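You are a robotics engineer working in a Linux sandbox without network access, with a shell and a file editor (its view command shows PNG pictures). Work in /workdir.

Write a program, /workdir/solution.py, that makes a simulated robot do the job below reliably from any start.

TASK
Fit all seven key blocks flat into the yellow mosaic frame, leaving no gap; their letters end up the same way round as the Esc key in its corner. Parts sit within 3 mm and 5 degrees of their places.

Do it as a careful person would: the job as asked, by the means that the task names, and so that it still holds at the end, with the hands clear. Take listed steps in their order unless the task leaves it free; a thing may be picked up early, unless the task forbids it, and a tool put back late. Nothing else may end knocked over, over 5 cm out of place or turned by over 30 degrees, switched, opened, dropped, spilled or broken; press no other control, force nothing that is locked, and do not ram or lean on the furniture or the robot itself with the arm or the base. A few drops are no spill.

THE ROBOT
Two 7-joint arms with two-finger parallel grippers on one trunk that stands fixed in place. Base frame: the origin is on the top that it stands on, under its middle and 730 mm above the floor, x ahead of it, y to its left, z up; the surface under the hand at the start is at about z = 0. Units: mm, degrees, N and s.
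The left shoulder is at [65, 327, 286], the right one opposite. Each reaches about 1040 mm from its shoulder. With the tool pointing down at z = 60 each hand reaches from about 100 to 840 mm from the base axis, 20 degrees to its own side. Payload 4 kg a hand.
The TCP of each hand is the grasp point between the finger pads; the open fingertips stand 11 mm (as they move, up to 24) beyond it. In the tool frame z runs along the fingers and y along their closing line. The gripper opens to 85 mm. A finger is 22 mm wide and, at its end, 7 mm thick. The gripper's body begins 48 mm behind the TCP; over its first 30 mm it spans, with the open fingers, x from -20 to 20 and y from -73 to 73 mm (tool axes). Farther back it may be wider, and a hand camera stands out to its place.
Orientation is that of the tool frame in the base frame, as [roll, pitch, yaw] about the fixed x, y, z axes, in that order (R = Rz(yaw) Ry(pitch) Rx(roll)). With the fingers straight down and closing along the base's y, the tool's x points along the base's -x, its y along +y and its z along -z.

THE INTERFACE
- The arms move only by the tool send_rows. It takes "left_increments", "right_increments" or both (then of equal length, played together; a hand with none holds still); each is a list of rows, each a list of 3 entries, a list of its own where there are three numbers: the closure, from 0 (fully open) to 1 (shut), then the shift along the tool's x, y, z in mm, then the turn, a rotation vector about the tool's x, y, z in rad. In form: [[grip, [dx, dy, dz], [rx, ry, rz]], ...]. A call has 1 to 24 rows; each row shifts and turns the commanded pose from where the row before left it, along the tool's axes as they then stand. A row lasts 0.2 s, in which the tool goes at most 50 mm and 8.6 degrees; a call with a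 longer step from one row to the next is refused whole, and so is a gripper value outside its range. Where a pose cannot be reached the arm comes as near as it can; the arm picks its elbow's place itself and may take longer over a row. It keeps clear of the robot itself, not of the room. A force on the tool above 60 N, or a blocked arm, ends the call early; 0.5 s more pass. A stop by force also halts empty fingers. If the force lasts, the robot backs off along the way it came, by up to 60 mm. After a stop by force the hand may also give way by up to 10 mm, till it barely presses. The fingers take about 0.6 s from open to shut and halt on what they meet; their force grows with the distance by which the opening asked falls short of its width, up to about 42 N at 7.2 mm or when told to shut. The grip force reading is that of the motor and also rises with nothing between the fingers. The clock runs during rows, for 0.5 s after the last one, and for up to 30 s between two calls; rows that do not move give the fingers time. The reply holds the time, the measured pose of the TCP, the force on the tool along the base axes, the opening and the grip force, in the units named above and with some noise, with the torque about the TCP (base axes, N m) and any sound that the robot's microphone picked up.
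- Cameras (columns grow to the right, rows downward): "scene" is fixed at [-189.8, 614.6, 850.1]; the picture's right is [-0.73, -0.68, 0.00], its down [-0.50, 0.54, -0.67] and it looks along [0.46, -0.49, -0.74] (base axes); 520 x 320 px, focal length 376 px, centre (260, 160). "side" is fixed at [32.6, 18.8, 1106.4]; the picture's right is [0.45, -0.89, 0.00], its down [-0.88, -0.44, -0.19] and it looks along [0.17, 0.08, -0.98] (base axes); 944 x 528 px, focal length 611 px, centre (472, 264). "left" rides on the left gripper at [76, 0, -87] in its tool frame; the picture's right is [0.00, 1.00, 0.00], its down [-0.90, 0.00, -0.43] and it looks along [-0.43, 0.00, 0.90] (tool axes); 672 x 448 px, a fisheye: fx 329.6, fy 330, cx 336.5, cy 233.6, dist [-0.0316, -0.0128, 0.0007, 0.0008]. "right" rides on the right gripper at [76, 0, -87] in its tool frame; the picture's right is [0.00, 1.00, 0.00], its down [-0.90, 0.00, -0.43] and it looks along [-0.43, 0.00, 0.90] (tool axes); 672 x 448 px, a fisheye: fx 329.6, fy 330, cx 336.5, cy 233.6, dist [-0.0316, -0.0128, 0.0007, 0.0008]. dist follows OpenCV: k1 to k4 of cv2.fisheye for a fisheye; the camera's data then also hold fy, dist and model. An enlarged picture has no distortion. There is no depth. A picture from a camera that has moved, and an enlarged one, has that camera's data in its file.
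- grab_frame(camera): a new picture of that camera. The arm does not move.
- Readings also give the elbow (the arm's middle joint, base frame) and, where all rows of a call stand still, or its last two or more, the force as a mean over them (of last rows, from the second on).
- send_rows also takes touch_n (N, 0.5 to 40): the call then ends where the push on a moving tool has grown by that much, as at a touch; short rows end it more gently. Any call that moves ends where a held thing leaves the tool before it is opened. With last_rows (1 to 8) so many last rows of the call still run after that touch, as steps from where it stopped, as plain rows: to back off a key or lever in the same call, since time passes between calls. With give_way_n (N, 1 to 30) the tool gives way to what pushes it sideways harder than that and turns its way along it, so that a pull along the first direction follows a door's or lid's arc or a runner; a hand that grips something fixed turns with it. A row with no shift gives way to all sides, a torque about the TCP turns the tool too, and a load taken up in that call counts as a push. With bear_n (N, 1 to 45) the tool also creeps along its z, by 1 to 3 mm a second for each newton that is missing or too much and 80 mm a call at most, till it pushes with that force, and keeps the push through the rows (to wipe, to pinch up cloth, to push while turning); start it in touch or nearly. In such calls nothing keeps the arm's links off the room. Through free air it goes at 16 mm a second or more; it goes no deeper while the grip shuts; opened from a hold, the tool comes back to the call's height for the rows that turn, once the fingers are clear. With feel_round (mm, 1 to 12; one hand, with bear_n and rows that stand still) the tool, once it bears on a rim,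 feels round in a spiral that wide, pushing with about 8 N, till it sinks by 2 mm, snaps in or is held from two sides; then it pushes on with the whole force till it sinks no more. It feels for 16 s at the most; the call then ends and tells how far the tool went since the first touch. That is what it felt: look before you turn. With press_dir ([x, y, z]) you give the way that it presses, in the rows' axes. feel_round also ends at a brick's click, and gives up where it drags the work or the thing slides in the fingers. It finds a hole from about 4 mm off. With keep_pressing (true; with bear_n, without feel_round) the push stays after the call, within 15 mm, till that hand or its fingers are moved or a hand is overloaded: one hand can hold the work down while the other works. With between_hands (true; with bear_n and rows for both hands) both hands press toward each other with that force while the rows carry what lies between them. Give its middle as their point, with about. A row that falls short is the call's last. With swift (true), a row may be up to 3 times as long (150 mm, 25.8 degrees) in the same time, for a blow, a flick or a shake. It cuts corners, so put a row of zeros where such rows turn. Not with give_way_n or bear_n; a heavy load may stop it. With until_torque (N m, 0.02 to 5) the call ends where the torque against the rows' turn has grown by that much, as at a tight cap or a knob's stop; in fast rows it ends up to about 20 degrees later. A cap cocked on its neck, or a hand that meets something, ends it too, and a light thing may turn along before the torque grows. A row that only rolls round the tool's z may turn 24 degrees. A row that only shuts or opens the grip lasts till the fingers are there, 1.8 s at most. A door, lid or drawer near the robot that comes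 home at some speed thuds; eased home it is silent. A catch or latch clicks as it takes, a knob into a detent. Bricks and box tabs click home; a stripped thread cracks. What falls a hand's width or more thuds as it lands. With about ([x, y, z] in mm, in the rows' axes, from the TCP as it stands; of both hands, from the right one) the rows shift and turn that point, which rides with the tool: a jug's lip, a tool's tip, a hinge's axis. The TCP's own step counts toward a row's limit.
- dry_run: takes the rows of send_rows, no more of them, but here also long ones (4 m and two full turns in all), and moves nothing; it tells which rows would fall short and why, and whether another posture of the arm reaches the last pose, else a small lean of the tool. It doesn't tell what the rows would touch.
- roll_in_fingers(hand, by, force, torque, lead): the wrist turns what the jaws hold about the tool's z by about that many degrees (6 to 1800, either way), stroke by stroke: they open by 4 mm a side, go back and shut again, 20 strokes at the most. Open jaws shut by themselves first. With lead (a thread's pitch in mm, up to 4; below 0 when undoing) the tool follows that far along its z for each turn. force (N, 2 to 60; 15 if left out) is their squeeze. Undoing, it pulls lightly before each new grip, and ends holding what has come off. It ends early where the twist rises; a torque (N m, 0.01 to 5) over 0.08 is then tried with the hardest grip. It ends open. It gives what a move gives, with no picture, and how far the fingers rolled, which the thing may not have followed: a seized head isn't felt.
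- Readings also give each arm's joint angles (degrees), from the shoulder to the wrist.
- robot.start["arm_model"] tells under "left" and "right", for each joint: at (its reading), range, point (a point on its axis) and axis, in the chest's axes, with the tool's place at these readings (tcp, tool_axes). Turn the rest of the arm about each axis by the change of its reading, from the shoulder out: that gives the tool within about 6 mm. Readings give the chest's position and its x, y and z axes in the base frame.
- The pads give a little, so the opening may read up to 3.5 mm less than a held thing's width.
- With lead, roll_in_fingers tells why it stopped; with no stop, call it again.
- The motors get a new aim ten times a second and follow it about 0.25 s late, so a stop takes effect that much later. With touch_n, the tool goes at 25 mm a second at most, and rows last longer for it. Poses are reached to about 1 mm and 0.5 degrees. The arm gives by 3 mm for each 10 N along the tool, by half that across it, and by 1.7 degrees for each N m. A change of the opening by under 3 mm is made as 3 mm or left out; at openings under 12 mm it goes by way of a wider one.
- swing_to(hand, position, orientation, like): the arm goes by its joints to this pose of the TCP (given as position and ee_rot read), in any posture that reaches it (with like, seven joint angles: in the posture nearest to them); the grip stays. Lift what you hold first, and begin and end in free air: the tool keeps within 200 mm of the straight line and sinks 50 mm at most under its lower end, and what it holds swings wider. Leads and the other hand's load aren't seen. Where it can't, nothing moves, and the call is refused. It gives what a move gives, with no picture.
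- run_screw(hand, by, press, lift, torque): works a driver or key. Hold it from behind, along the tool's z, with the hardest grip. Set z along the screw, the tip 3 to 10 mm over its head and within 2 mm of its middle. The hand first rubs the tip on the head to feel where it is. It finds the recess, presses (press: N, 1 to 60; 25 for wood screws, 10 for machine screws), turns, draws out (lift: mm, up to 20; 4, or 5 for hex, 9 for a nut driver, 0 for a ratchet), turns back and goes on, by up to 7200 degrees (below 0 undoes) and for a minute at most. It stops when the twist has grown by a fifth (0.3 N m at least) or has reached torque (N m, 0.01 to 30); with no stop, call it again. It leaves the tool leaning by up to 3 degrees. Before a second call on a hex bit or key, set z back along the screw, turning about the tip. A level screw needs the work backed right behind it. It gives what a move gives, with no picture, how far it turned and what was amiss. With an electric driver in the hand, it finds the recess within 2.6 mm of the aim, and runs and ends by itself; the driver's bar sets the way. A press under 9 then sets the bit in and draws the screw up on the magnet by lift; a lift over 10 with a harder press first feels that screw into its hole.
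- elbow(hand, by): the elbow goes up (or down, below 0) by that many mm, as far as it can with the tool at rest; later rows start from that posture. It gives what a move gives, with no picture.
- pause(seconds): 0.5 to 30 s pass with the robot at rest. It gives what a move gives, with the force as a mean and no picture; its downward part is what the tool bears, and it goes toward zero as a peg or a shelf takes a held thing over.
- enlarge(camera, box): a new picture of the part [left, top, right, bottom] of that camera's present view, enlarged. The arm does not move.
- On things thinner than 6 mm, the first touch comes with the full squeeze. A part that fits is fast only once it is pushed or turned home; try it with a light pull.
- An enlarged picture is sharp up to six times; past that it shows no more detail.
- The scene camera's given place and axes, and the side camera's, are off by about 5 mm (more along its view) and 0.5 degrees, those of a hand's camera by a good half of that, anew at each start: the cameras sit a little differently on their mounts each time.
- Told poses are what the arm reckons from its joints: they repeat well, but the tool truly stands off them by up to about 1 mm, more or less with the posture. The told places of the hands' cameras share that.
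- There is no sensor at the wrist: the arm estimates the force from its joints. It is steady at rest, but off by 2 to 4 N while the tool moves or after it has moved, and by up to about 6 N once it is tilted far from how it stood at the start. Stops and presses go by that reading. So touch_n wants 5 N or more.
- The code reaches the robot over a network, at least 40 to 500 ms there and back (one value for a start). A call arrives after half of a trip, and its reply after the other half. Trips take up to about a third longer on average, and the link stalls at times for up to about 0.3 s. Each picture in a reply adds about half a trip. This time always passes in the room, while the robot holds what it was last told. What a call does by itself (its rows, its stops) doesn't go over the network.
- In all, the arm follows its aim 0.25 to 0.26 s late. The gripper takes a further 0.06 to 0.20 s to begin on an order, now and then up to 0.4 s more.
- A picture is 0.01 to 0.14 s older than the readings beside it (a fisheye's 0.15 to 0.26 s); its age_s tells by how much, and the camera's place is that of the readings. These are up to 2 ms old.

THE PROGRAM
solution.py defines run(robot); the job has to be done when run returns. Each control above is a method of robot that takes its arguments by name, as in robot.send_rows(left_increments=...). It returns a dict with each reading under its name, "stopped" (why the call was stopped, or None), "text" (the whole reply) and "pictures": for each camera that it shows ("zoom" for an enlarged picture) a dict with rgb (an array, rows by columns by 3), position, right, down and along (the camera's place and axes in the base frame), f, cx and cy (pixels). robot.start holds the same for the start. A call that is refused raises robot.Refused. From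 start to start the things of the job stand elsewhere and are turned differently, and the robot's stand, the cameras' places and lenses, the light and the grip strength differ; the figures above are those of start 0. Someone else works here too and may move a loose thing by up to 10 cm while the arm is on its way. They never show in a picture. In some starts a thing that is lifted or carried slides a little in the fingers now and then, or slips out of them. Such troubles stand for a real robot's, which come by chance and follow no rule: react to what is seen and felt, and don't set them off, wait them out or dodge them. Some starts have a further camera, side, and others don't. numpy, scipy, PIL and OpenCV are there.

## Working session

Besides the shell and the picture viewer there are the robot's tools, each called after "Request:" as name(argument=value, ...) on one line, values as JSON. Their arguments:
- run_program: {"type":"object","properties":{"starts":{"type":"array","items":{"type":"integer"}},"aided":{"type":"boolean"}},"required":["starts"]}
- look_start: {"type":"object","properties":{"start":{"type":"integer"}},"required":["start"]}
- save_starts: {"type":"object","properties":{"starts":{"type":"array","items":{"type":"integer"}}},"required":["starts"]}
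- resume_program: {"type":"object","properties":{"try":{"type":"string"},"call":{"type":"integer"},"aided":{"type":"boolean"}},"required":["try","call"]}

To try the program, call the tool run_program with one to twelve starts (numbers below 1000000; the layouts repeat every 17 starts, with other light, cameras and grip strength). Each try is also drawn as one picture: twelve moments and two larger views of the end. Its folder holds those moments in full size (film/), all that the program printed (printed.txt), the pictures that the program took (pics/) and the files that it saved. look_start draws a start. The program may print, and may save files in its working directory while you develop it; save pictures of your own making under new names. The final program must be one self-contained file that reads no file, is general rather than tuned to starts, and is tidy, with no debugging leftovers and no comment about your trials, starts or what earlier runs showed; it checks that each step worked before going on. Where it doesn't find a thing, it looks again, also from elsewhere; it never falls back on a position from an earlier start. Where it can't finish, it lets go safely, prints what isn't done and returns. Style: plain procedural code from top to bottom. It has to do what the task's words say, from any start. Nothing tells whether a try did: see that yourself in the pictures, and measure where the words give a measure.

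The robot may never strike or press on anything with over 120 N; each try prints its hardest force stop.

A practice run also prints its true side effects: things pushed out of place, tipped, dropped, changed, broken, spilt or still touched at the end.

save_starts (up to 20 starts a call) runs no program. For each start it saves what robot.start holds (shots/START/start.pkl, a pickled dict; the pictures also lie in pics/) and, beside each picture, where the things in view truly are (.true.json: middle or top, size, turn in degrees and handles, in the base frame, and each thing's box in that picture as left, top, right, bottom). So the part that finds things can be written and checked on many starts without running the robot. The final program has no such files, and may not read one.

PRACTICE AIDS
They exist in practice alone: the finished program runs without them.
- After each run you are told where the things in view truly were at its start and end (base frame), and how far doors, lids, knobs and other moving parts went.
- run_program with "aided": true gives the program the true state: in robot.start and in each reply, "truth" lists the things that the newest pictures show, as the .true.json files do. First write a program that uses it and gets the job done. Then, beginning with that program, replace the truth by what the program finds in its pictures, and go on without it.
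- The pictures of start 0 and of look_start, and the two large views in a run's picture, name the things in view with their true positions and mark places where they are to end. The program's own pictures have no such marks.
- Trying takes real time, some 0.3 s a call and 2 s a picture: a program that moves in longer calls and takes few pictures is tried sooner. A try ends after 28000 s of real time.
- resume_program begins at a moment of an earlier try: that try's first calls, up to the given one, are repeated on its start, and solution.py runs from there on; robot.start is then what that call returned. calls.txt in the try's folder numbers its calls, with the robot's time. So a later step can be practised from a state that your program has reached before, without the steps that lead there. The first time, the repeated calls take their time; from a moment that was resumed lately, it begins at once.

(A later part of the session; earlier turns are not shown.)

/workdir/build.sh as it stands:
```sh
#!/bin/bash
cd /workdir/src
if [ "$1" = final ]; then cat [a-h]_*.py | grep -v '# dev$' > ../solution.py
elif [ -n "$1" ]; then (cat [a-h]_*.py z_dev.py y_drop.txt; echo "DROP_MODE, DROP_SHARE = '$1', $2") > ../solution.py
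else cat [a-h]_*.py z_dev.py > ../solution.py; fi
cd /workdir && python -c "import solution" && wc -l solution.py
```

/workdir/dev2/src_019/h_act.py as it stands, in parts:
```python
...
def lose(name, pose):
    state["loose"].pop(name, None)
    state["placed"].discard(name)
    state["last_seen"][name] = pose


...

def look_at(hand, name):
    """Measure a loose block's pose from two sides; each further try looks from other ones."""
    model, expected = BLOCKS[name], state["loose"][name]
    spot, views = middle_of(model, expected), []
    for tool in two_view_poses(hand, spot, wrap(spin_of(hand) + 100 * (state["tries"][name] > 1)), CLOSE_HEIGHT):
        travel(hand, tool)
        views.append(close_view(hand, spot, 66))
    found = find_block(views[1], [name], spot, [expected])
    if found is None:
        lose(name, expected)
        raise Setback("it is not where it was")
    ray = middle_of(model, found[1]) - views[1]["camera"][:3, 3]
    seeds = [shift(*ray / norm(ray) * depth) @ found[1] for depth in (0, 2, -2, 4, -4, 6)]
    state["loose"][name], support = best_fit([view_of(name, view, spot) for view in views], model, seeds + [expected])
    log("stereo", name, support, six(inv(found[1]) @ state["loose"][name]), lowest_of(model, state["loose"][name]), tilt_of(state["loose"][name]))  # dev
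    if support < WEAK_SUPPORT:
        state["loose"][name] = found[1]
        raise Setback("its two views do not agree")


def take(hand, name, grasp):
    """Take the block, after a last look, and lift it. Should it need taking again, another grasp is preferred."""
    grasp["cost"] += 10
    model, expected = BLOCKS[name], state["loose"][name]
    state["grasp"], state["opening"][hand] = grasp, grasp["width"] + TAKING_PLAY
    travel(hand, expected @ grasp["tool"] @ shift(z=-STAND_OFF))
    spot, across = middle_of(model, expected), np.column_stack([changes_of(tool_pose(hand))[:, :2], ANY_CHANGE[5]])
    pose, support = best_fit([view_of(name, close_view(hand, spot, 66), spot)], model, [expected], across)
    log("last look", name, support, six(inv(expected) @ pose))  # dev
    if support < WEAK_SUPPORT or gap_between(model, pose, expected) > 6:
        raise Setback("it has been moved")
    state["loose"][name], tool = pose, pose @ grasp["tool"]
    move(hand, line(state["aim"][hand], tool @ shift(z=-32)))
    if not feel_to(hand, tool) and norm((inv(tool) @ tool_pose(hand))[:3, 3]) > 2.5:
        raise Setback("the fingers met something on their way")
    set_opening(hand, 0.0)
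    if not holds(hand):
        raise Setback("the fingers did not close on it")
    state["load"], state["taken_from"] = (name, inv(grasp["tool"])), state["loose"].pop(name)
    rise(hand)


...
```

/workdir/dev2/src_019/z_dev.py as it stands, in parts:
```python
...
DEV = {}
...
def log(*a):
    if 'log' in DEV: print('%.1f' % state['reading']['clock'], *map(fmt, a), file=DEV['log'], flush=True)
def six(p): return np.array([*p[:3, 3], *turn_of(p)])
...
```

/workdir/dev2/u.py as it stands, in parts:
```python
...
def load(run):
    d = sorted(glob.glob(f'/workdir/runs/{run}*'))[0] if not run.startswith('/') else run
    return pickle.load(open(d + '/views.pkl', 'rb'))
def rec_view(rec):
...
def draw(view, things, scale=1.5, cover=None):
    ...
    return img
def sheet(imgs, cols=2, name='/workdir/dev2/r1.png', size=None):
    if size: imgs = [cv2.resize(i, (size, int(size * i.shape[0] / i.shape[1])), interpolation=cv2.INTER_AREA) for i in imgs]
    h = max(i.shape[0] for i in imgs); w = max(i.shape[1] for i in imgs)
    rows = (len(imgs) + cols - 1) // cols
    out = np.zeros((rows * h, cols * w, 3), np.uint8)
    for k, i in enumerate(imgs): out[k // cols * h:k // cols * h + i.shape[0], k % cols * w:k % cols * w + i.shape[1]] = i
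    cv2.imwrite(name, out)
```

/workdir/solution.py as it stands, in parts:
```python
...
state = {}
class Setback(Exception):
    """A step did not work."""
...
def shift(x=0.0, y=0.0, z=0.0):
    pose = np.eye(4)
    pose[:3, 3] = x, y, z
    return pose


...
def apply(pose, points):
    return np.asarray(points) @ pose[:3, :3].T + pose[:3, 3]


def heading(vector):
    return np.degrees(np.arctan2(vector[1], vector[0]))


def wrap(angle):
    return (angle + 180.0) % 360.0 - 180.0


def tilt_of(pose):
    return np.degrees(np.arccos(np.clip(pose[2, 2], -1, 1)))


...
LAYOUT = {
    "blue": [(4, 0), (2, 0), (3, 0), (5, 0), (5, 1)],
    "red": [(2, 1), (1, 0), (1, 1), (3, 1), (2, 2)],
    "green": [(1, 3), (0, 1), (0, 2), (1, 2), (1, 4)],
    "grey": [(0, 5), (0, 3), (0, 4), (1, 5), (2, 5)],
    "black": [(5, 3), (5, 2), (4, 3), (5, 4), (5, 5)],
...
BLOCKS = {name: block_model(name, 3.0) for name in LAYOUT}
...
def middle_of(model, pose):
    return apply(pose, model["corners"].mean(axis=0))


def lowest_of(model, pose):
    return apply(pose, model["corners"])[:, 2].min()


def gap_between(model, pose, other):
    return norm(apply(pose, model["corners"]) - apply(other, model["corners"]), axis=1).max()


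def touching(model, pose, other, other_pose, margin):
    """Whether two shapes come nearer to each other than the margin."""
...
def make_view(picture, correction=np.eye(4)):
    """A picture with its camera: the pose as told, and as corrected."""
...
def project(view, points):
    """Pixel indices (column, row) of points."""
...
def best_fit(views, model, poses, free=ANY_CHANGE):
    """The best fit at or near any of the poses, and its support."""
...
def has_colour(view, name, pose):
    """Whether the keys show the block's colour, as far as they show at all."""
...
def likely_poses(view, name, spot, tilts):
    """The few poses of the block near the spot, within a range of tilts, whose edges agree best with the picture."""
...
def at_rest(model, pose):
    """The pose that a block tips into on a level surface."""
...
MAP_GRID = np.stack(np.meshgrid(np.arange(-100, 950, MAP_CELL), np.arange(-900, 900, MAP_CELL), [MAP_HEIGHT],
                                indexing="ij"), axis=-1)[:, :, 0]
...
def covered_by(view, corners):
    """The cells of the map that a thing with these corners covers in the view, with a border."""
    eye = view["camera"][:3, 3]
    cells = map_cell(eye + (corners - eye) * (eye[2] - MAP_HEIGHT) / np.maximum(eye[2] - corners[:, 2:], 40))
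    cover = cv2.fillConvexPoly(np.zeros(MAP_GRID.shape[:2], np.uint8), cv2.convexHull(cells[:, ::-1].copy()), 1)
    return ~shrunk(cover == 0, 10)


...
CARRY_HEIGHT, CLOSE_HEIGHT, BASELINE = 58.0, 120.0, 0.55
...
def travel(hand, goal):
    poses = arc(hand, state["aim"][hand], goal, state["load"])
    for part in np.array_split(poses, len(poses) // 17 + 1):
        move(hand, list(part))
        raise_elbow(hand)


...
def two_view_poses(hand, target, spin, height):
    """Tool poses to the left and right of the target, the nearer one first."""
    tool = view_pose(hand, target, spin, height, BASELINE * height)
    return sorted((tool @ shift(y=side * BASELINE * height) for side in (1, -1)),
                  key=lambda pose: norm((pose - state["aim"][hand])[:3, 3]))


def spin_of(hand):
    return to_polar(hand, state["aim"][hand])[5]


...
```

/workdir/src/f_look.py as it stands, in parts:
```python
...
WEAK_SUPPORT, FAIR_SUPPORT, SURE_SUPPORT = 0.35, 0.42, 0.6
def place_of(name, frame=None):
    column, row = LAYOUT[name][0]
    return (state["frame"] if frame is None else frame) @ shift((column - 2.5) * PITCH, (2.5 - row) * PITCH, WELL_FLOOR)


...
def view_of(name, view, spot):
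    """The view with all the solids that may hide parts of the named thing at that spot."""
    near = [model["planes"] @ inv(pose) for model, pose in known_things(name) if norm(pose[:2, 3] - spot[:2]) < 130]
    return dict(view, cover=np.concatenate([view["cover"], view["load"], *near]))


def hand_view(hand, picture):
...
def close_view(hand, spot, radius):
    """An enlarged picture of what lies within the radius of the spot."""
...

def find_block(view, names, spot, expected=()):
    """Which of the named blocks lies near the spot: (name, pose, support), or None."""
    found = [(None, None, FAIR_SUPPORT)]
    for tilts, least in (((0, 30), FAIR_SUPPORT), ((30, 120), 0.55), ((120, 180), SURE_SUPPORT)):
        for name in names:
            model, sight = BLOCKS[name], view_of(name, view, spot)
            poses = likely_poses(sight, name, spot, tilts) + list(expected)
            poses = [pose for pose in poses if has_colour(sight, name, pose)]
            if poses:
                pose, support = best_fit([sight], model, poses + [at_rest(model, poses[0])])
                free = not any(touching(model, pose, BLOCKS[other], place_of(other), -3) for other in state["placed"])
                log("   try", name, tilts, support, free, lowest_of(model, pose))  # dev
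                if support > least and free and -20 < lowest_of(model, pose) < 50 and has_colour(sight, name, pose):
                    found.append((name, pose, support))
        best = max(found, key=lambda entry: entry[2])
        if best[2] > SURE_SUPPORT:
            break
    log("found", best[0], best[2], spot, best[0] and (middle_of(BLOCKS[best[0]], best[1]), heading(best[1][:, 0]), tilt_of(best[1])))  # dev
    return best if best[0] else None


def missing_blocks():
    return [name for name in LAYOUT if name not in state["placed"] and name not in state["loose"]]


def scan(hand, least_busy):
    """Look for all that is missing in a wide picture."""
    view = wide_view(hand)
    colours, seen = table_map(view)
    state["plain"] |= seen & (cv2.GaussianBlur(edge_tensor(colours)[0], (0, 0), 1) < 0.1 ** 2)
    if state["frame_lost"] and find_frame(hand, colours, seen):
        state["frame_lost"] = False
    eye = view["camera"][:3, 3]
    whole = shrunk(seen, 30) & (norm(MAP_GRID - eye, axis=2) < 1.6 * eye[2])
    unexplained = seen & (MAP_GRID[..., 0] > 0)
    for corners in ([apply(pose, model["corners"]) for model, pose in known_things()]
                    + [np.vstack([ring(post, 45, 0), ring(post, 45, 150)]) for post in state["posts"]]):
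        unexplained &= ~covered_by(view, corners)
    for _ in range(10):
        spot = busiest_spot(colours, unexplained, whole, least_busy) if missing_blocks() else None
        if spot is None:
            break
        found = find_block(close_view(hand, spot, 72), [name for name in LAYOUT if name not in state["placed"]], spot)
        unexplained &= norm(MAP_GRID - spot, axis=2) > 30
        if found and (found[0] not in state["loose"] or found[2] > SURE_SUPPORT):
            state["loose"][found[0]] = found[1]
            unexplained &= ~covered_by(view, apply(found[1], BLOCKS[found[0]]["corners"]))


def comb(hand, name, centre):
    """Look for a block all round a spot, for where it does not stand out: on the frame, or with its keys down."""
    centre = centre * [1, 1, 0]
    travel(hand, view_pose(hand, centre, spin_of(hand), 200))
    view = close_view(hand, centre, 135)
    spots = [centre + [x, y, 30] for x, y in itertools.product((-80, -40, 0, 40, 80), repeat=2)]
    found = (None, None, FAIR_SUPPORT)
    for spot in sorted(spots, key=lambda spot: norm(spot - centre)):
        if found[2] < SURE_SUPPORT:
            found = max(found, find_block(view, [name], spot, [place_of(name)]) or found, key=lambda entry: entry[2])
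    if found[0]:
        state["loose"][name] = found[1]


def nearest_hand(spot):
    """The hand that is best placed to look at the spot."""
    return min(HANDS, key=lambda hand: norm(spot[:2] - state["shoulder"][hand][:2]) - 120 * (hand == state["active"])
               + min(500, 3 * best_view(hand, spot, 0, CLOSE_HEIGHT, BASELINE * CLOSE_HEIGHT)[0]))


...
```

```bash
cd /workdir && cp -r src dev2/src_020 && python - <<'EOF'
p='src/f_look.py'
s=open(p).read()
a=s.index('def find_block('); b=s.index('def missing_blocks')
s=s[:a]+'''def likely_fit(view, name, poses, least):
    """The block's best fit from these poses as (name, pose, support); None if it is too weak or cannot be."""
    model, poses = BLOCKS[name], [pose for pose in poses if has_colour(view, name, pose)]
    if not poses:
        return None
    pose, support = best_fit([view], model, poses + [at_rest(model, poses[0])])
    free = not any(touching(model, pose, BLOCKS[other], place_of(other), -3) for other in state["placed"])
    log("   try", name, tilt_of(pose), support, free, lowest_of(model, pose))  # dev
    likely = support > least and free and -20 < lowest_of(model, pose) < 50 and has_colour(view, name, pose)
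    return (name, pose, support) if likely else None


def block_fits(view, names, spot, expected=()):
    """The likely fits of the named blocks near the spot, the best first; tilted ones are tried while none is sure."""
    sights = {name: view_of(name, view, spot) for name in names}
    found = [likely_fit(sight, name, expected, FAIR_SUPPORT) for name, sight in sights.items()]
    for tilts, least in (((0, 30), FAIR_SUPPORT), ((30, 120), 0.55), ((120, 180), SURE_SUPPORT)):
        for name, sight in sights.items():
            found.append(likely_fit(sight, name, likely_poses(sight, name, spot, tilts), least))
        found = sorted(filter(None, found), key=lambda fit: -fit[2])
        if found and found[0][2] > SURE_SUPPORT:
            break
    log("found", spot, *[(n, s, middle_of(BLOCKS[n], p), heading(p[:, 0]), tilt_of(p)) for n, p, s in found[:1]])  # dev
    return found


'''+s[b:]
old=s[s.index('        found = find_block(close_view(hand, spot, 72)'):s.index('def comb(')]
new='''        found = block_fits(close_view(hand, spot, 72), [name for name in LAYOUT if name not in state["placed"]], spot)
        unexplained &= norm(MAP_GRID - spot, axis=2) > 30
        for name, pose, support in found[:1]:
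            if name not in state["loose"] or support > SURE_SUPPORT:
                state["loose"][name] = pose
                unexplained &= ~covered_by(view, apply(pose, BLOCKS[name]["corners"]))


'''
s=s.replace(old,new)
old=s[s.index('    found = (None, None, FAIR_SUPPORT)\n    for spot in sorted'):s.index('def nearest_hand')]
new='''    best = FAIR_SUPPORT
    for spot in sorted(spots, key=lambda spot: norm(spot - centre)):
        for _, pose, support in block_fits(view, [name], spot, [place_of(name)]):
            if support > best:
                state["loose"][name], best = pose, support
        if best > SURE_SUPPORT:
            break


'''
s=s.replace(old,new)
open(p,'w').write(s)

p='src/h_act.py'
s=open(p).read()
a=s.index('def look_at('); b=s.index('def take(')
s=s[:a]+'''def two_view_fit(views, name, spot, guesses):
    """The best fit to both views, from poses whose distance from the last camera is unsure, and its support.
    A block can look much the same overturned, but then reaches into the table: such a fit has no support."""
    model, sights, fits = BLOCKS[name], [view_of(name, view, spot) for view in views], []
    for guess in guesses:
        ray = middle_of(model, guess) - views[1]["camera"][:3, 3]
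        pose, support = best_fit(sights, model, [shift(*ray / norm(ray) * way) @ guess for way in (0, 2, -2, 4, -4, 6)])
        fits.append((pose, support * (lowest_of(model, pose) > -6)))
        log("stereo", name, support, six(inv(guess) @ pose), lowest_of(model, pose), tilt_of(pose))  # dev
    return max(fits, key=lambda fit: fit[1])


def look_at(hand, name):
    """Measure a loose block's pose from two sides; each further try looks from other ones."""
    expected = state["loose"][name]
    spot, views = middle_of(BLOCKS[name], expected), []
    for tool in two_view_poses(hand, spot, wrap(spin_of(hand) + 100 * (state["tries"][name] > 1)), CLOSE_HEIGHT):
        travel(hand, tool)
        views.append(close_view(hand, spot, 66))
    guesses = [pose for _, pose, _ in block_fits(views[1], [name], spot, [expected])]
    if not guesses:
        lose(name, expected)
        raise Setback("it is not where it was")
    state["loose"][name], support = two_view_fit(views, name, spot, guesses + [expected])
    if support < WEAK_SUPPORT:
        state["loose"][name] = guesses[0]
        raise Setback("its two views do not agree")


'''+s[b:]
open(p,'w').write(s)
EOF
grep -n 'find_block' src/*.py; ./build.sh final && awk 'length>120' solution.py | wc -l
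cat > dev2/cmp_look.py <<'EOF'
import sys, glob, time, importlib.util, pickle
sys.path.insert(0,'/workdir'); sys.path.insert(0,'/workdir/dev2')
import numpy as np, cv2
import solution as N
spec=importlib.util.spec_from_file_location('old','/workdir/dev2/final_020.py'); O=importlib.util.module_from_spec(spec); spec.loader.exec_module(O)
def rec_view(M,rec):
    M.state.update(pickle.loads(pickle.dumps(rec['state']))); M.state['reading']=rec['reading']
    p=dict(rec['p']); p['rgb']=cv2.imdecode(p.pop('png'),1)
    return M.hand_view(rec['hand'],p)
def result(M,recs,name):
    views=[rec_view(M,r) for r in recs]; it=iter(views)
    M.state.update(tries={name:1},last_seen={})
    M.two_view_poses=lambda *a:[0,0]; M.travel=lambda *a:None; M.spin_of=lambda h:0; M.close_view=lambda *a:next(it)
    t=time.process_time()
    try: M.look_at(recs[0]['hand'],name); r=M.state['loose'][name]
    except M.Setback as e: r=str(e)
    return r,time.process_time()-t
runs=[d for pat in sys.argv[1:] for d in sorted(glob.glob(f'/workdir/runs/{pat}*'))]
for d in runs:
    R=pickle.load(open(d+'/views.pkl','rb'))
    L=[r for r in R if 'look_at' in r['tag']]
    i=0
    while i+1<len(L):
        a,b=L[i],L[i+1]
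        if a['state']['loose'].keys()!=b['state']['loose'].keys() or R.index(a) is None: i+=1; continue
        i+=2
        v=rec_view(N,b); px=np.array(v['image'].shape[1::-1])/2
        name=min(b['state']['loose'],key=lambda n:np.linalg.norm(N.project(v,N.middle_of(N.BLOCKS[n],b['state']['loose'][n]))-px))
        (o,to),(n,tn)=result(O,[a,b],name),result(N,[a,b],name)
        if isinstance(o,str) or isinstance(n,str): gap=0 if isinstance(o,str) and isinstance(n,str) else 99
        else: gap=N.gap_between(N.BLOCKS[name],o,n)
        f=lambda r:r if isinstance(r,str) else 'tilt %.0f low %.1f'%(N.tilt_of(r),N.lowest_of(N.BLOCKS[name],r))
        print(d[-11:],i,name,'gap %.1f'%gap,'|',f(o),'|',f(n),'| t %.1f %.1f'%(to,tn),flush=True)
EOF
sed -i 's/ or R.index(a) is None//' dev2/cmp_look.py
export OMP_NUM_THREADS=1 OPENBLAS_NUM_THREADS=1
(python dev2/cmp_look.py 015 016 012 014 > dev2/cl_a.txt 2>&1 &) ; (python dev2/cmp_look.py 018 013 017 > dev2/cl_b.txt 2>&1 &) ; sleep 90; head -20 dev2/cl_a.txt dev2/cl_b.txt
```

```text
1498 solution.py
0
==> dev2/cl_a.txt <==
/015_start0 2 blue gap 0.0 | tilt 1 low 7.4 | tilt 1 low 7.4 | t 0.8 1.5
/015_start0 4 red gap 0.0 | tilt 1 low 7.9 | tilt 1 low 7.9 | t 0.9 1.8
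/015_start0 6 red gap 0.0 | tilt 1 low 28.2 | tilt 1 low 28.2 | t 0.9 1.9
/015_start0 8 green gap 0.1 | tilt 0 low 9.3 | tilt 0 low 9.2 | t 0.8 2.4
/015_start0 10 grey gap 0.0 | tilt 0 low 9.1 | tilt 0 low 9.1 | t 0.8 1.8
/015_start0 12 black gap 0.6 | tilt 1 low 8.9 | tilt 0 low 9.0 | t 1.0 1.9
/015_start0 14 orange gap 1.9 | tilt 0 low 10.2 | tilt 0 low 9.7 | t 0.6 1.7
/015_start0 16 orange gap 0.0 | tilt 38 low 10.3 | tilt 38 low 10.3 | t 0.9 2.0
/015_start0 18 cream gap 0.0 | tilt 0 low 9.6 | tilt 0 low 9.6 | t 0.8 1.4
015_start13 2 blue gap 0.0 | tilt 0 low 8.6 | tilt 0 low 8.6 | t 1.0 2.0
015_start13 4 red gap 0.0 | tilt 0 low 9.3 | tilt 0 low 9.3 | t 1.0 2.3
015_start13 6 red gap 0.0 | it is not where it was | it is not where it was | t 1.8 1.3
015_start13 8 red gap 0.0 | tilt 0 low 8.7 | tilt 0 low 8.7 | t 0.6 1.7
015_start13 10 green gap 0.0 | tilt 1 low 8.4 | tilt 1 low 8.4 | t 0.6 1.7
015_start13 12 green gap 0.0 | tilt 21 low 11.3 | tilt 21 low 11.3 | t 1.0 2.0
015_start13 14 grey gap 0.0 | tilt 1 low 7.6 | tilt 1 low 7.6 | t 1.0 1.8
015_start13 16 black gap 0.0 | tilt 1 low 8.9 | tilt 1 low 8.9 | t 0.8 2.1
015_start13 18 black gap 0.0 | tilt 16 low 10.6 | tilt 16 low 10.6 | t 0.7 1.9
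015_start13 20 orange gap 0.0 | tilt 0 low 8.4 | tilt 0 low 8.4 | t 0.9 1.8
015_start13 22 cream gap 0.0 | tilt 1 low 8.2 | tilt 1 low 8.2 | t 1.0 1.5

==> dev2/cl_b.txt <==
018_start10 2 blue gap 0.0 | tilt 22 low -0.1 | tilt 22 low -0.1 | t 0.8 2.0
018_start10 4 red gap 0.0 | tilt 0 low 7.8 | tilt 0 low 7.8 | t 0.6 1.8
018_start10 6 green gap 0.0 | tilt 0 low 9.1 | tilt 0 low 9.1 | t 0.8 2.2
018_start10 8 grey gap 0.1 | tilt 9 low 0.4 | tilt 9 low 0.4 | t 1.0 1.9
018_start10 10 black gap 0.0 | tilt 22 low -0.8 | tilt 22 low -0.8 | t 1.0 2.2
018_start10 12 orange gap 0.0 | tilt 0 low 8.4 | tilt 0 low 8.4 | t 0.8 2.3
018_start10 14 cream gap 0.1 | tilt 1 low 9.1 | tilt 1 low 9.1 | t 0.8 1.9
018_start11 2 blue gap 0.0 | tilt 0 low 9.6 | tilt 0 low 9.6 | t 0.8 2.2
018_start11 4 red gap 0.0 | tilt 0 low 9.9 | tilt 0 low 9.9 | t 0.9 2.0
018_start11 6 green gap 0.0 | tilt 14 low 0.7 | tilt 14 low 0.7 | t 0.9 1.5
018_start11 8 green gap 0.0 | it is not where it was | it is not where it was | t 1.4 1.8
018_start11 10 green gap 0.1 | tilt 1 low -0.5 | tilt 1 low -0.5 | t 0.6 1.2
018_start11 12 grey gap 0.0 | tilt 15 low -0.6 | tilt 15 low -0.6 | t 0.8 1.8
018_start11 14 black gap 0.0 | tilt 0 low 9.1 | tilt 0 low 9.1 | t 0.7 2.4
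018_start11 16 orange gap 0.0 | tilt 0 low 10.3 | tilt 0 low 10.3 | t 3.3 4.8
018_start11 18 cream gap 0.0 | tilt 1 low 9.2 | tilt 1 low 9.2 | t 0.9 1.7
018_start14 2 blue gap 0.0 | tilt 13 low 1.0 | tilt 13 low 1.0 | t 0.9 1.8
018_start14 4 blue gap 0.1 | tilt 0 low 1.8 | tilt 0 low 1.8 | t 1.0 1.8
018_start14 6 blue gap 0.0 | tilt 1 low -0.1 | tilt 1 low -0.1 | t 0.8 1.9
018_start14 8 blue gap 0.0 | tilt 2 low -0.2 | tilt 2 low -0.2 | t 1.1 2.4
```

```bash
cd /workdir && export OMP_NUM_THREADS=1 OPENBLAS_NUM_THREADS=1 && cat > dev2/rep60b.py <<'EOF'
import sys, json, numpy as np, importlib.util
sys.path.insert(0,'/workdir')
import solution as N
spec=importlib.util.spec_from_file_location('old','/workdir/dev2/final_020.py'); O=importlib.util.module_from_spec(spec); spec.loader.exec_module(O)
from PIL import Image
F='runs/020_start60'
def V(n):
    d=json.load(open(f'{F}/pics/{n}.json')); d['rgb']=np.array(Image.open(f'{F}/pics/{n}.png').convert('RGB'))
    v=N.make_view(d); v.update(cover=np.zeros((0,6,4)),load=np.zeros((0,6,4))); return v
O.state.update(frame=None,placed=set(),loose={})
exp=O.find_block(V('011_zoom'),['cream'],np.array([290,389,20.]))[1]
print('survey tilt',N.tilt_of(exp))
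for pair in (('244','246'),('246','244')):
  for M in (O,N):
    it=iter([V(n+'_zoom') for n in pair])
    M.state.update(frame=None,placed=set(),loose={'cream':exp},tries={'cream':1},last_seen={})
    M.two_view_poses=lambda *a:[0,0]; M.travel=lambda *a:None; M.spin_of=lambda h:0; M.close_view=lambda *a:next(it)
    M.look_at('left','cream'); p=M.state['loose']['cream']
    print(pair,M.__name__,np.round(p[:3,3],1),round(N.heading(p[:,0])),round(N.tilt_of(p)))
EOF
python dev2/rep60b.py; sleep 420; pgrep -f cmp_look; wc -l dev2/cl_?.txt; cat dev2/cl_?.txt | awk '$5>1.0'
```

```text
survey tilt 173.61533606380567
('244', '246') old [288.5 390.7   7.7] 155 0
('244', '246') solution [288.5 390.7   7.7] 155 0
('246', '244') old [288.6 391.    7.6] 155 1
('246', '244') solution [288.6 391.    7.6] 155 1
6315
  153 dev2/cl_a.txt
  174 dev2/cl_b.txt
  327 total
/015_start0 14 orange gap 1.9 | tilt 0 low 10.2 | tilt 0 low 9.7 | t 0.6 1.7
/015_start4 4 blue gap 1.4 | tilt 11 low -0.4 | tilt 10 low -0.8 | t 0.9 1.8
014_start28 12 orange gap 4.1 | tilt 1 low 7.9 | tilt 1 low 11.2 | t 1.0 2.4
/013_start8 26 cream gap 1.2 | tilt 0 low 10.2 | tilt 1 low 9.9 | t 1.0 2.2
017_start35 6 green gap 1.1 | tilt 1 low 8.8 | tilt 1 low 9.8 | t 0.6 1.4
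```

```bash
cd /workdir && export OMP_NUM_THREADS=1 OPENBLAS_NUM_THREADS=1 && sleep 30; pgrep -f cmp_look; cat dev2/cl_?.txt | wc -l; cat dev2/cl_?.txt | awk '$5>1.0'; ./build.sh && cat > dev2/one.py <<'EOF'
from u import *
import sys
run,i,name=sys.argv[1],int(sys.argv[2]),sys.argv[3]
R=load(run); L=[r for r in R if 'look_at' in r['tag']]
a,b=L[i-2],L[i-1]
views=[rec_view(a),rec_view(b)]; it=iter(views)
S.DEV['log']=sys.stdout
state.update(tries={name:1},last_seen={})
S.two_view_poses=lambda *a:[0,0]; S.travel=lambda *a:None; S.spin_of=lambda h:0; S.close_view=lambda *a:next(it)
S.look_at(a['hand'],name); p=state['loose'][name]
print(p[:3,3],heading(p[:,0]),tilt_of(p))
sheet([draw(v,[(BLOCKS[name],p,(0,255,0),name)],1.0) for v in views])
EOF
cd dev2 && python one.py 014_start28 12 orange; grep 'stereo orange' ../runs/014_start28/log.txt; cd .. && cat dev2/src_020/[a-h]_*.py dev2/src_020/z_dev.py > solution.py && wc -l solution.py
```

```text
6315
345
/015_start0 14 orange gap 1.9 | tilt 0 low 10.2 | tilt 0 low 9.7 | t 0.6 1.7
/015_start4 4 blue gap 1.4 | tilt 11 low -0.4 | tilt 10 low -0.8 | t 0.9 1.8
014_start28 12 orange gap 4.1 | tilt 1 low 7.9 | tilt 1 low 11.2 | t 1.0 2.4
/013_start8 26 cream gap 1.2 | tilt 0 low 10.2 | tilt 1 low 9.9 | t 1.0 2.2
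017_start35 6 green gap 1.1 | tilt 1 low 8.8 | tilt 1 low 9.8 | t 0.6 1.4
1550 solution.py
313.2    try orange 0.44 0.78 True 9.37
313.2    try orange 0.37 0.79 True 9.39
313.2 found [288.25 384.15  19.95] (orange 0.79 [285.49 386.9   20.78] -16.74 0.37)
313.2 stereo orange 0.57 [ 0.8   0.14 -1.54 -0.41 -0.47 -0.3 ] 7.86 0.64
313.2 stereo orange 0.57 [ 0.81  0.15 -1.56 -0.36 -0.51 -0.32] 7.85 0.63
313.2 stereo orange 0.57 [-2.54  1.61  2.85  0.11  0.51  0.16] 11.20 0.65
[285.11 393.48  11.25] -16.621941108877568 0.6536252809307591
313.2 stereo orange 0.58 [ 0.8   0.15 -1.54 -0.34 -0.5  -0.3 ] 7.85 0.62
1534 solution.py
```

Request:
run_program(starts=[60], aided=false)

```text
start 60: the program ran to its end; ended at 587 s after 274 calls; force stops 0; side effects: none; picture: runs/021_start60/film.png
truly, at the start (base frame, mm): mosaic frame middle [411.0, 222.0, 14.0], turned -95.0 degrees; blue key block middle [436.0, -129.0, 26.0], turned 17.0 degrees; red key block middle [351.0, -218.0, 26.0], turned -24.0 degrees; cream key block middle [290.0, 389.0, 26.0], turned 155.0 degrees; green key block middle [441.0, 23.0, 26.0], turned 115.0 degrees; black key block middle [440.0, 405.0, 26.0], turned 171.0 degrees; orange key block middle [396.0, 519.0, 26.0], turned 69.0 degrees; grey key block middle [382.0, 620.0, 26.0], turned 50.0 degrees; right block board middle [370.0, -101.0, 5.0], turned -77.0 degrees; left block board middle [333.0, 479.0, 5.0], turned -87.0 degrees
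truly, at the end (base frame, mm): mosaic frame middle [411.0, 222.0, 14.0], turned -95.0 degrees; blue key block middle [448.0, 199.0, 28.0], turned -95.0 degrees; red key block middle [440.0, 230.0, 28.0], turned -95.0 degrees; cream key block middle [419.0, 213.0, 28.0], turned -95.0 degrees; green key block middle [415.0, 261.0, 28.0], turned -95.0 degrees; black key block middle [388.0, 186.0, 28.0], turned -95.0 degrees; orange key block middle [372.0, 217.0, 28.0], turned -95.0 degrees; grey key block middle [385.0, 253.0, 28.0], turned -96.0 degrees
move_block orange: the fingers did not close on it
move_block orange: it is not where it was
move_block cream: the fingers met something on their way
Done: all seven blocks lie flat in the frame.
```

```bash
cd /workdir && export OMP_NUM_THREADS=1 OPENBLAS_NUM_THREADS=1 && grep -n 'cream' runs/021_start60/log.txt | cut -c1-220 | head -50; ./build.sh && cd dev2 && python - <<'EOF'
from u import *
R=load('021_start60'); print([ (i,r['tag']) for i,r in enumerate(r for r in R if 'look_at' in r['tag'])][-6:])
EOF
```

```text
17:9.0    try cream (0 30) 0.31 True 11.59
22:9.0    try cream (0 30) 0.50 True 13.39
25:9.0    try cream (30 120) 0.33 True -2.32
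29:9.0    try cream (120 180) 0.69 True -11.86
30:9.0 found cream 0.69 [289.55 393.22  20.  ] ([290.65 394.54   9.38] 65.84 177.73)
41:9.0    try cream (0 30) 0.23 True -9.77
46:9.0    try cream (0 30) 0.29 True 10.35
453:483.8    try cream (0 30) 0.52 True 9.97
454:483.8    try cream (30 120) 0.66 True -14.62
455:483.8 found cream 0.66 [290.65 394.54   9.38] ([289.18 395.12   6.46] 65.48 179.91)
456:483.8 stereo cream 0.54 [-0.98  0.05  1.07  2.21  2.06  0.11] -16.18 176.91
457:483.8 plan cream left False 106.32 120 18.40 [-39.16 -19.05  -7.11  -0.    60.    -0.  ] [-68. 236.  23.  44.  44. 132.] [-27. 276.  55.  53.  27. -63.]
464:502.9 last look cream 0.41 [-0.09 -0.22  0.15 -0.    0.    0.05]
467:507.2 SETBACK move_block (cream) the fingers met something on their way
481:526.3    try cream (0 30) 0.58 True 10.82
482:526.3    try cream (30 120) 0.32 True -3.94
483:526.3    try cream (120 180) 0.42 True -15.24
484:526.3 found cream 0.58 [288.36 394.79   5.5 ] ([290.64 395.72  22.2 ] 155.56 0.46)
485:526.3 stereo cream 0.51 [ 1.08 -0.49 -2.24 -0.2   0.13 -0.52] 8.58 0.50
486:526.3 plan cream left True -11.56 10 15.80 [  1.78   0.    46.51 179.32  -0.    15.69] [  8. 281.  55.   6.   8. 147.] [-10. 370.  58. -10.  -1. -85.]
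495:543.5 last look cream 0.55 [ 0.08  0.16  0.01 -0.    0.   -0.03]
507:564.4 held cream 0.49 [ 0.78 -0.9  -0.95  0.05 -0.4  -0.31] 3.28
531:580.6 check cream 0.62 True 1.32 [-0.82 -0.4  -0.19 -0.72  0.92 -0.47]
1550 solution.py
[(14, 'move_block/look_at/close_view'), (15, 'move_block/look_at/close_view'), (16, 'move_block/look_at/close_view'), (17, 'move_block/look_at/close_view'), (18, 'move_block/look_at/close_view'), (19, 'move_block/look_at/close_view')]
```

```bash
cd /workdir/dev2 && export OMP_NUM_THREADS=1 OPENBLAS_NUM_THREADS=1 && python one.py 021_start60 18 cream; pgrep -f cmp_look; cat cl_?.txt | wc -l; cat cl_?.txt | awk '$5>1.0' | wc -l
```

```text
483.8    try cream 179.77 0.65 True -14.66
483.8    try cream 2.26 0.52 True 10.01
483.8 found [290.65 394.54   9.38] (cream 0.65 [289.19 395.16   6.45] 65.47 179.77)
483.8 stereo cream 0.55 [-0.99  0.03  1.11  2.58  1.69  0.04] -16.26 176.74
483.8 stereo cream 0.52 [-0.58  1.86 -1.82  1.83  2.1  -0.33] 8.48 1.21
483.8 stereo cream 0.54 [-1.39 -1.57  4.15  1.98  4.46  0.41] -16.16 176.93
[290.22 389.86   8.71] 155.57190360067548 1.2126914189499483
354
5
```

View /workdir/dev2/r1.png

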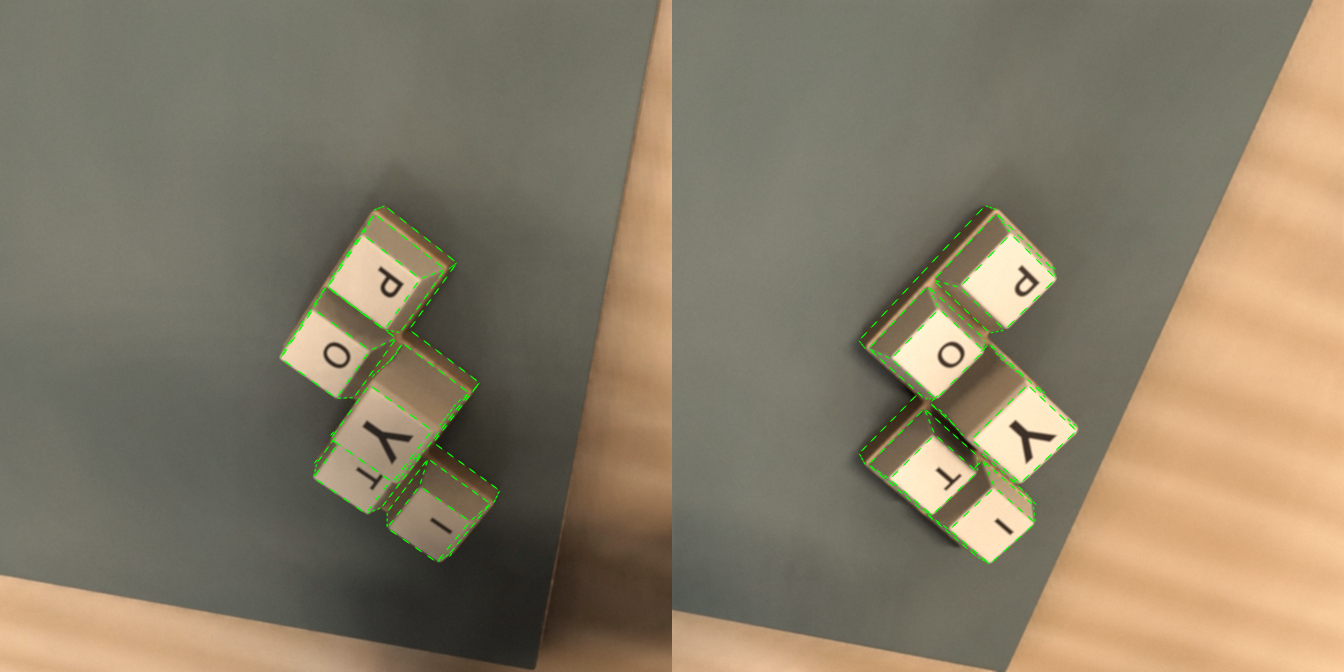

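```bash
cd /workdir && ./build.sh final && awk 'length>120' solution.py | wc -l && grep -c 'log(\|show(\|keep(\|# dev' solution.py; python - <<'EOF'
import ast
src=open('/workdir/solution.py').read(); t=ast.parse(src)
used={n.id for n in ast.walk(t) if isinstance(n,ast.Name) and isinstance(n.ctx,ast.Load)}
defs=[n.name for n in t.body if isinstance(n,(ast.FunctionDef,ast.ClassDef))]+[x.id for n in t.body if isinstance(n,ast.Assign) for tg in n.targets for x in ast.walk(tg) if isinstance(x,ast.Name)]
print('unused',[d for d in defs if d not in used])
import builtins
stored={n.id for n in ast.walk(t) if isinstance(n,ast.Name) and isinstance(n.ctx,ast.Store)}|{a.arg for n in ast.walk(t) if isinstance(n,ast.arguments) for a in n.args+n.kwonlyargs+[x for x in (n.vararg,n.kwarg) if x]}|{n.name for n in ast.walk(t) if isinstance(n,(ast.FunctionDef,ast.ClassDef,ast.ExceptHandler)) and n.name}|{(a.asname or a.name) for n in ast.walk(t) if isinstance(n,(ast.Import,ast.ImportFrom)) for a in n.names}
print('undefined',[u for u in used if u not in stored and not hasattr(builtins,u)])
EOF
sed -n '/^def likely_fit/,/^def nearest_hand/p' solution.py; cp solution.py dev2/final_022.py; md5sum solution.py
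```

```text
1498 solution.py
0
0
unused ['run']
undefined []
def likely_fit(view, name, poses, least):
    """The block's best fit from these poses as (name, pose, support); None if it is too weak or cannot be."""
    model, poses = BLOCKS[name], [pose for pose in poses if has_colour(view, name, pose)]
    if not poses:
        return None
    pose, support = best_fit([view], model, poses + [at_rest(model, poses[0])])
    free = not any(touching(model, pose, BLOCKS[other], place_of(other), -3) for other in state["placed"])
    likely = support > least and free and -20 < lowest_of(model, pose) < 50 and has_colour(view, name, pose)
    return (name, pose, support) if likely else None


def block_fits(view, names, spot, expected=()):
    """The likely fits of the named blocks near the spot, the best first; tilted ones are tried while none is sure."""
    sights = {name: view_of(name, view, spot) for name in names}
    found = [likely_fit(sight, name, expected, FAIR_SUPPORT) for name, sight in sights.items()]
    for tilts, least in (((0, 30), FAIR_SUPPORT), ((30, 120), 0.55), ((120, 180), SURE_SUPPORT)):
        for name, sight in sights.items():
            found.append(likely_fit(sight, name, likely_poses(sight, name, spot, tilts), least))
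        found = sorted(filter(None, found), key=lambda fit: -fit[2])
        if found and found[0][2] > SURE_SUPPORT:
            break
    return found


def missing_blocks():
    return [name for name in LAYOUT if name not in state["placed"] and name not in state["loose"]]


def scan(hand, least_busy):
    """Look for all that is missing in a wide picture."""
    view = wide_view(hand)
    colours, seen = table_map(view)
    state["plain"] |= seen & (cv2.GaussianBlur(edge_tensor(colours)[0], (0, 0), 1) < 0.1 ** 2)
    if state["frame_lost"] and find_frame(hand, colours, seen):
        state["frame_lost"] = False
    eye = view["camera"][:3, 3]
    whole = shrunk(seen, 30) & (norm(MAP_GRID - eye, axis=2) < 1.6 * eye[2])
    unexplained = seen & (MAP_GRID[..., 0] > 0)
    for corners in ([apply(pose, model["corners"]) for model, pose in known_things()]
                    + [np.vstack([ring(post, 45, 0), ring(post, 45, 150)]) for post in state["posts"]]):
        unexplained &= ~covered_by(view, corners)
    for _ in range(10):
        spot = busiest_spot(colours, unexplained, whole, least_busy) if missing_blocks() else None
        if spot is None:
            break
        found = block_fits(close_view(hand, spot, 72), [name for name in LAYOUT if name not in state["placed"]], spot)
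        unexplained &= norm(MAP_GRID - spot, axis=2) > 30
        for name, pose, support in found[:1]:
            if name not in state["loose"] or support > SURE_SUPPORT:
                state["loose"][name] = pose
                unexplained &= ~covered_by(view, apply(pose, BLOCKS[name]["corners"]))


def comb(hand, name, centre):
    """Look for a block all round a spot, for where it does not stand out: on the frame, or with its keys down."""
    centre = centre * [1, 1, 0]
    travel(hand, view_pose(hand, centre, spin_of(hand), 200))
    view = close_view(hand, centre, 135)
    spots = [centre + [x, y, 30] for x, y in itertools.product((-80, -40, 0, 40, 80), repeat=2)]
    best = FAIR_SUPPORT
    for spot in sorted(spots, key=lambda spot: norm(spot - centre)):
        for _, pose, support in block_fits(view, [name], spot, [place_of(name)]):
            if support > best:
                state["loose"][name], best = pose, support
        if best > SURE_SUPPORT:
            break


def nearest_hand(spot):
3f28d967fef8ab240b67daa93ed78b1e  solution.py
```

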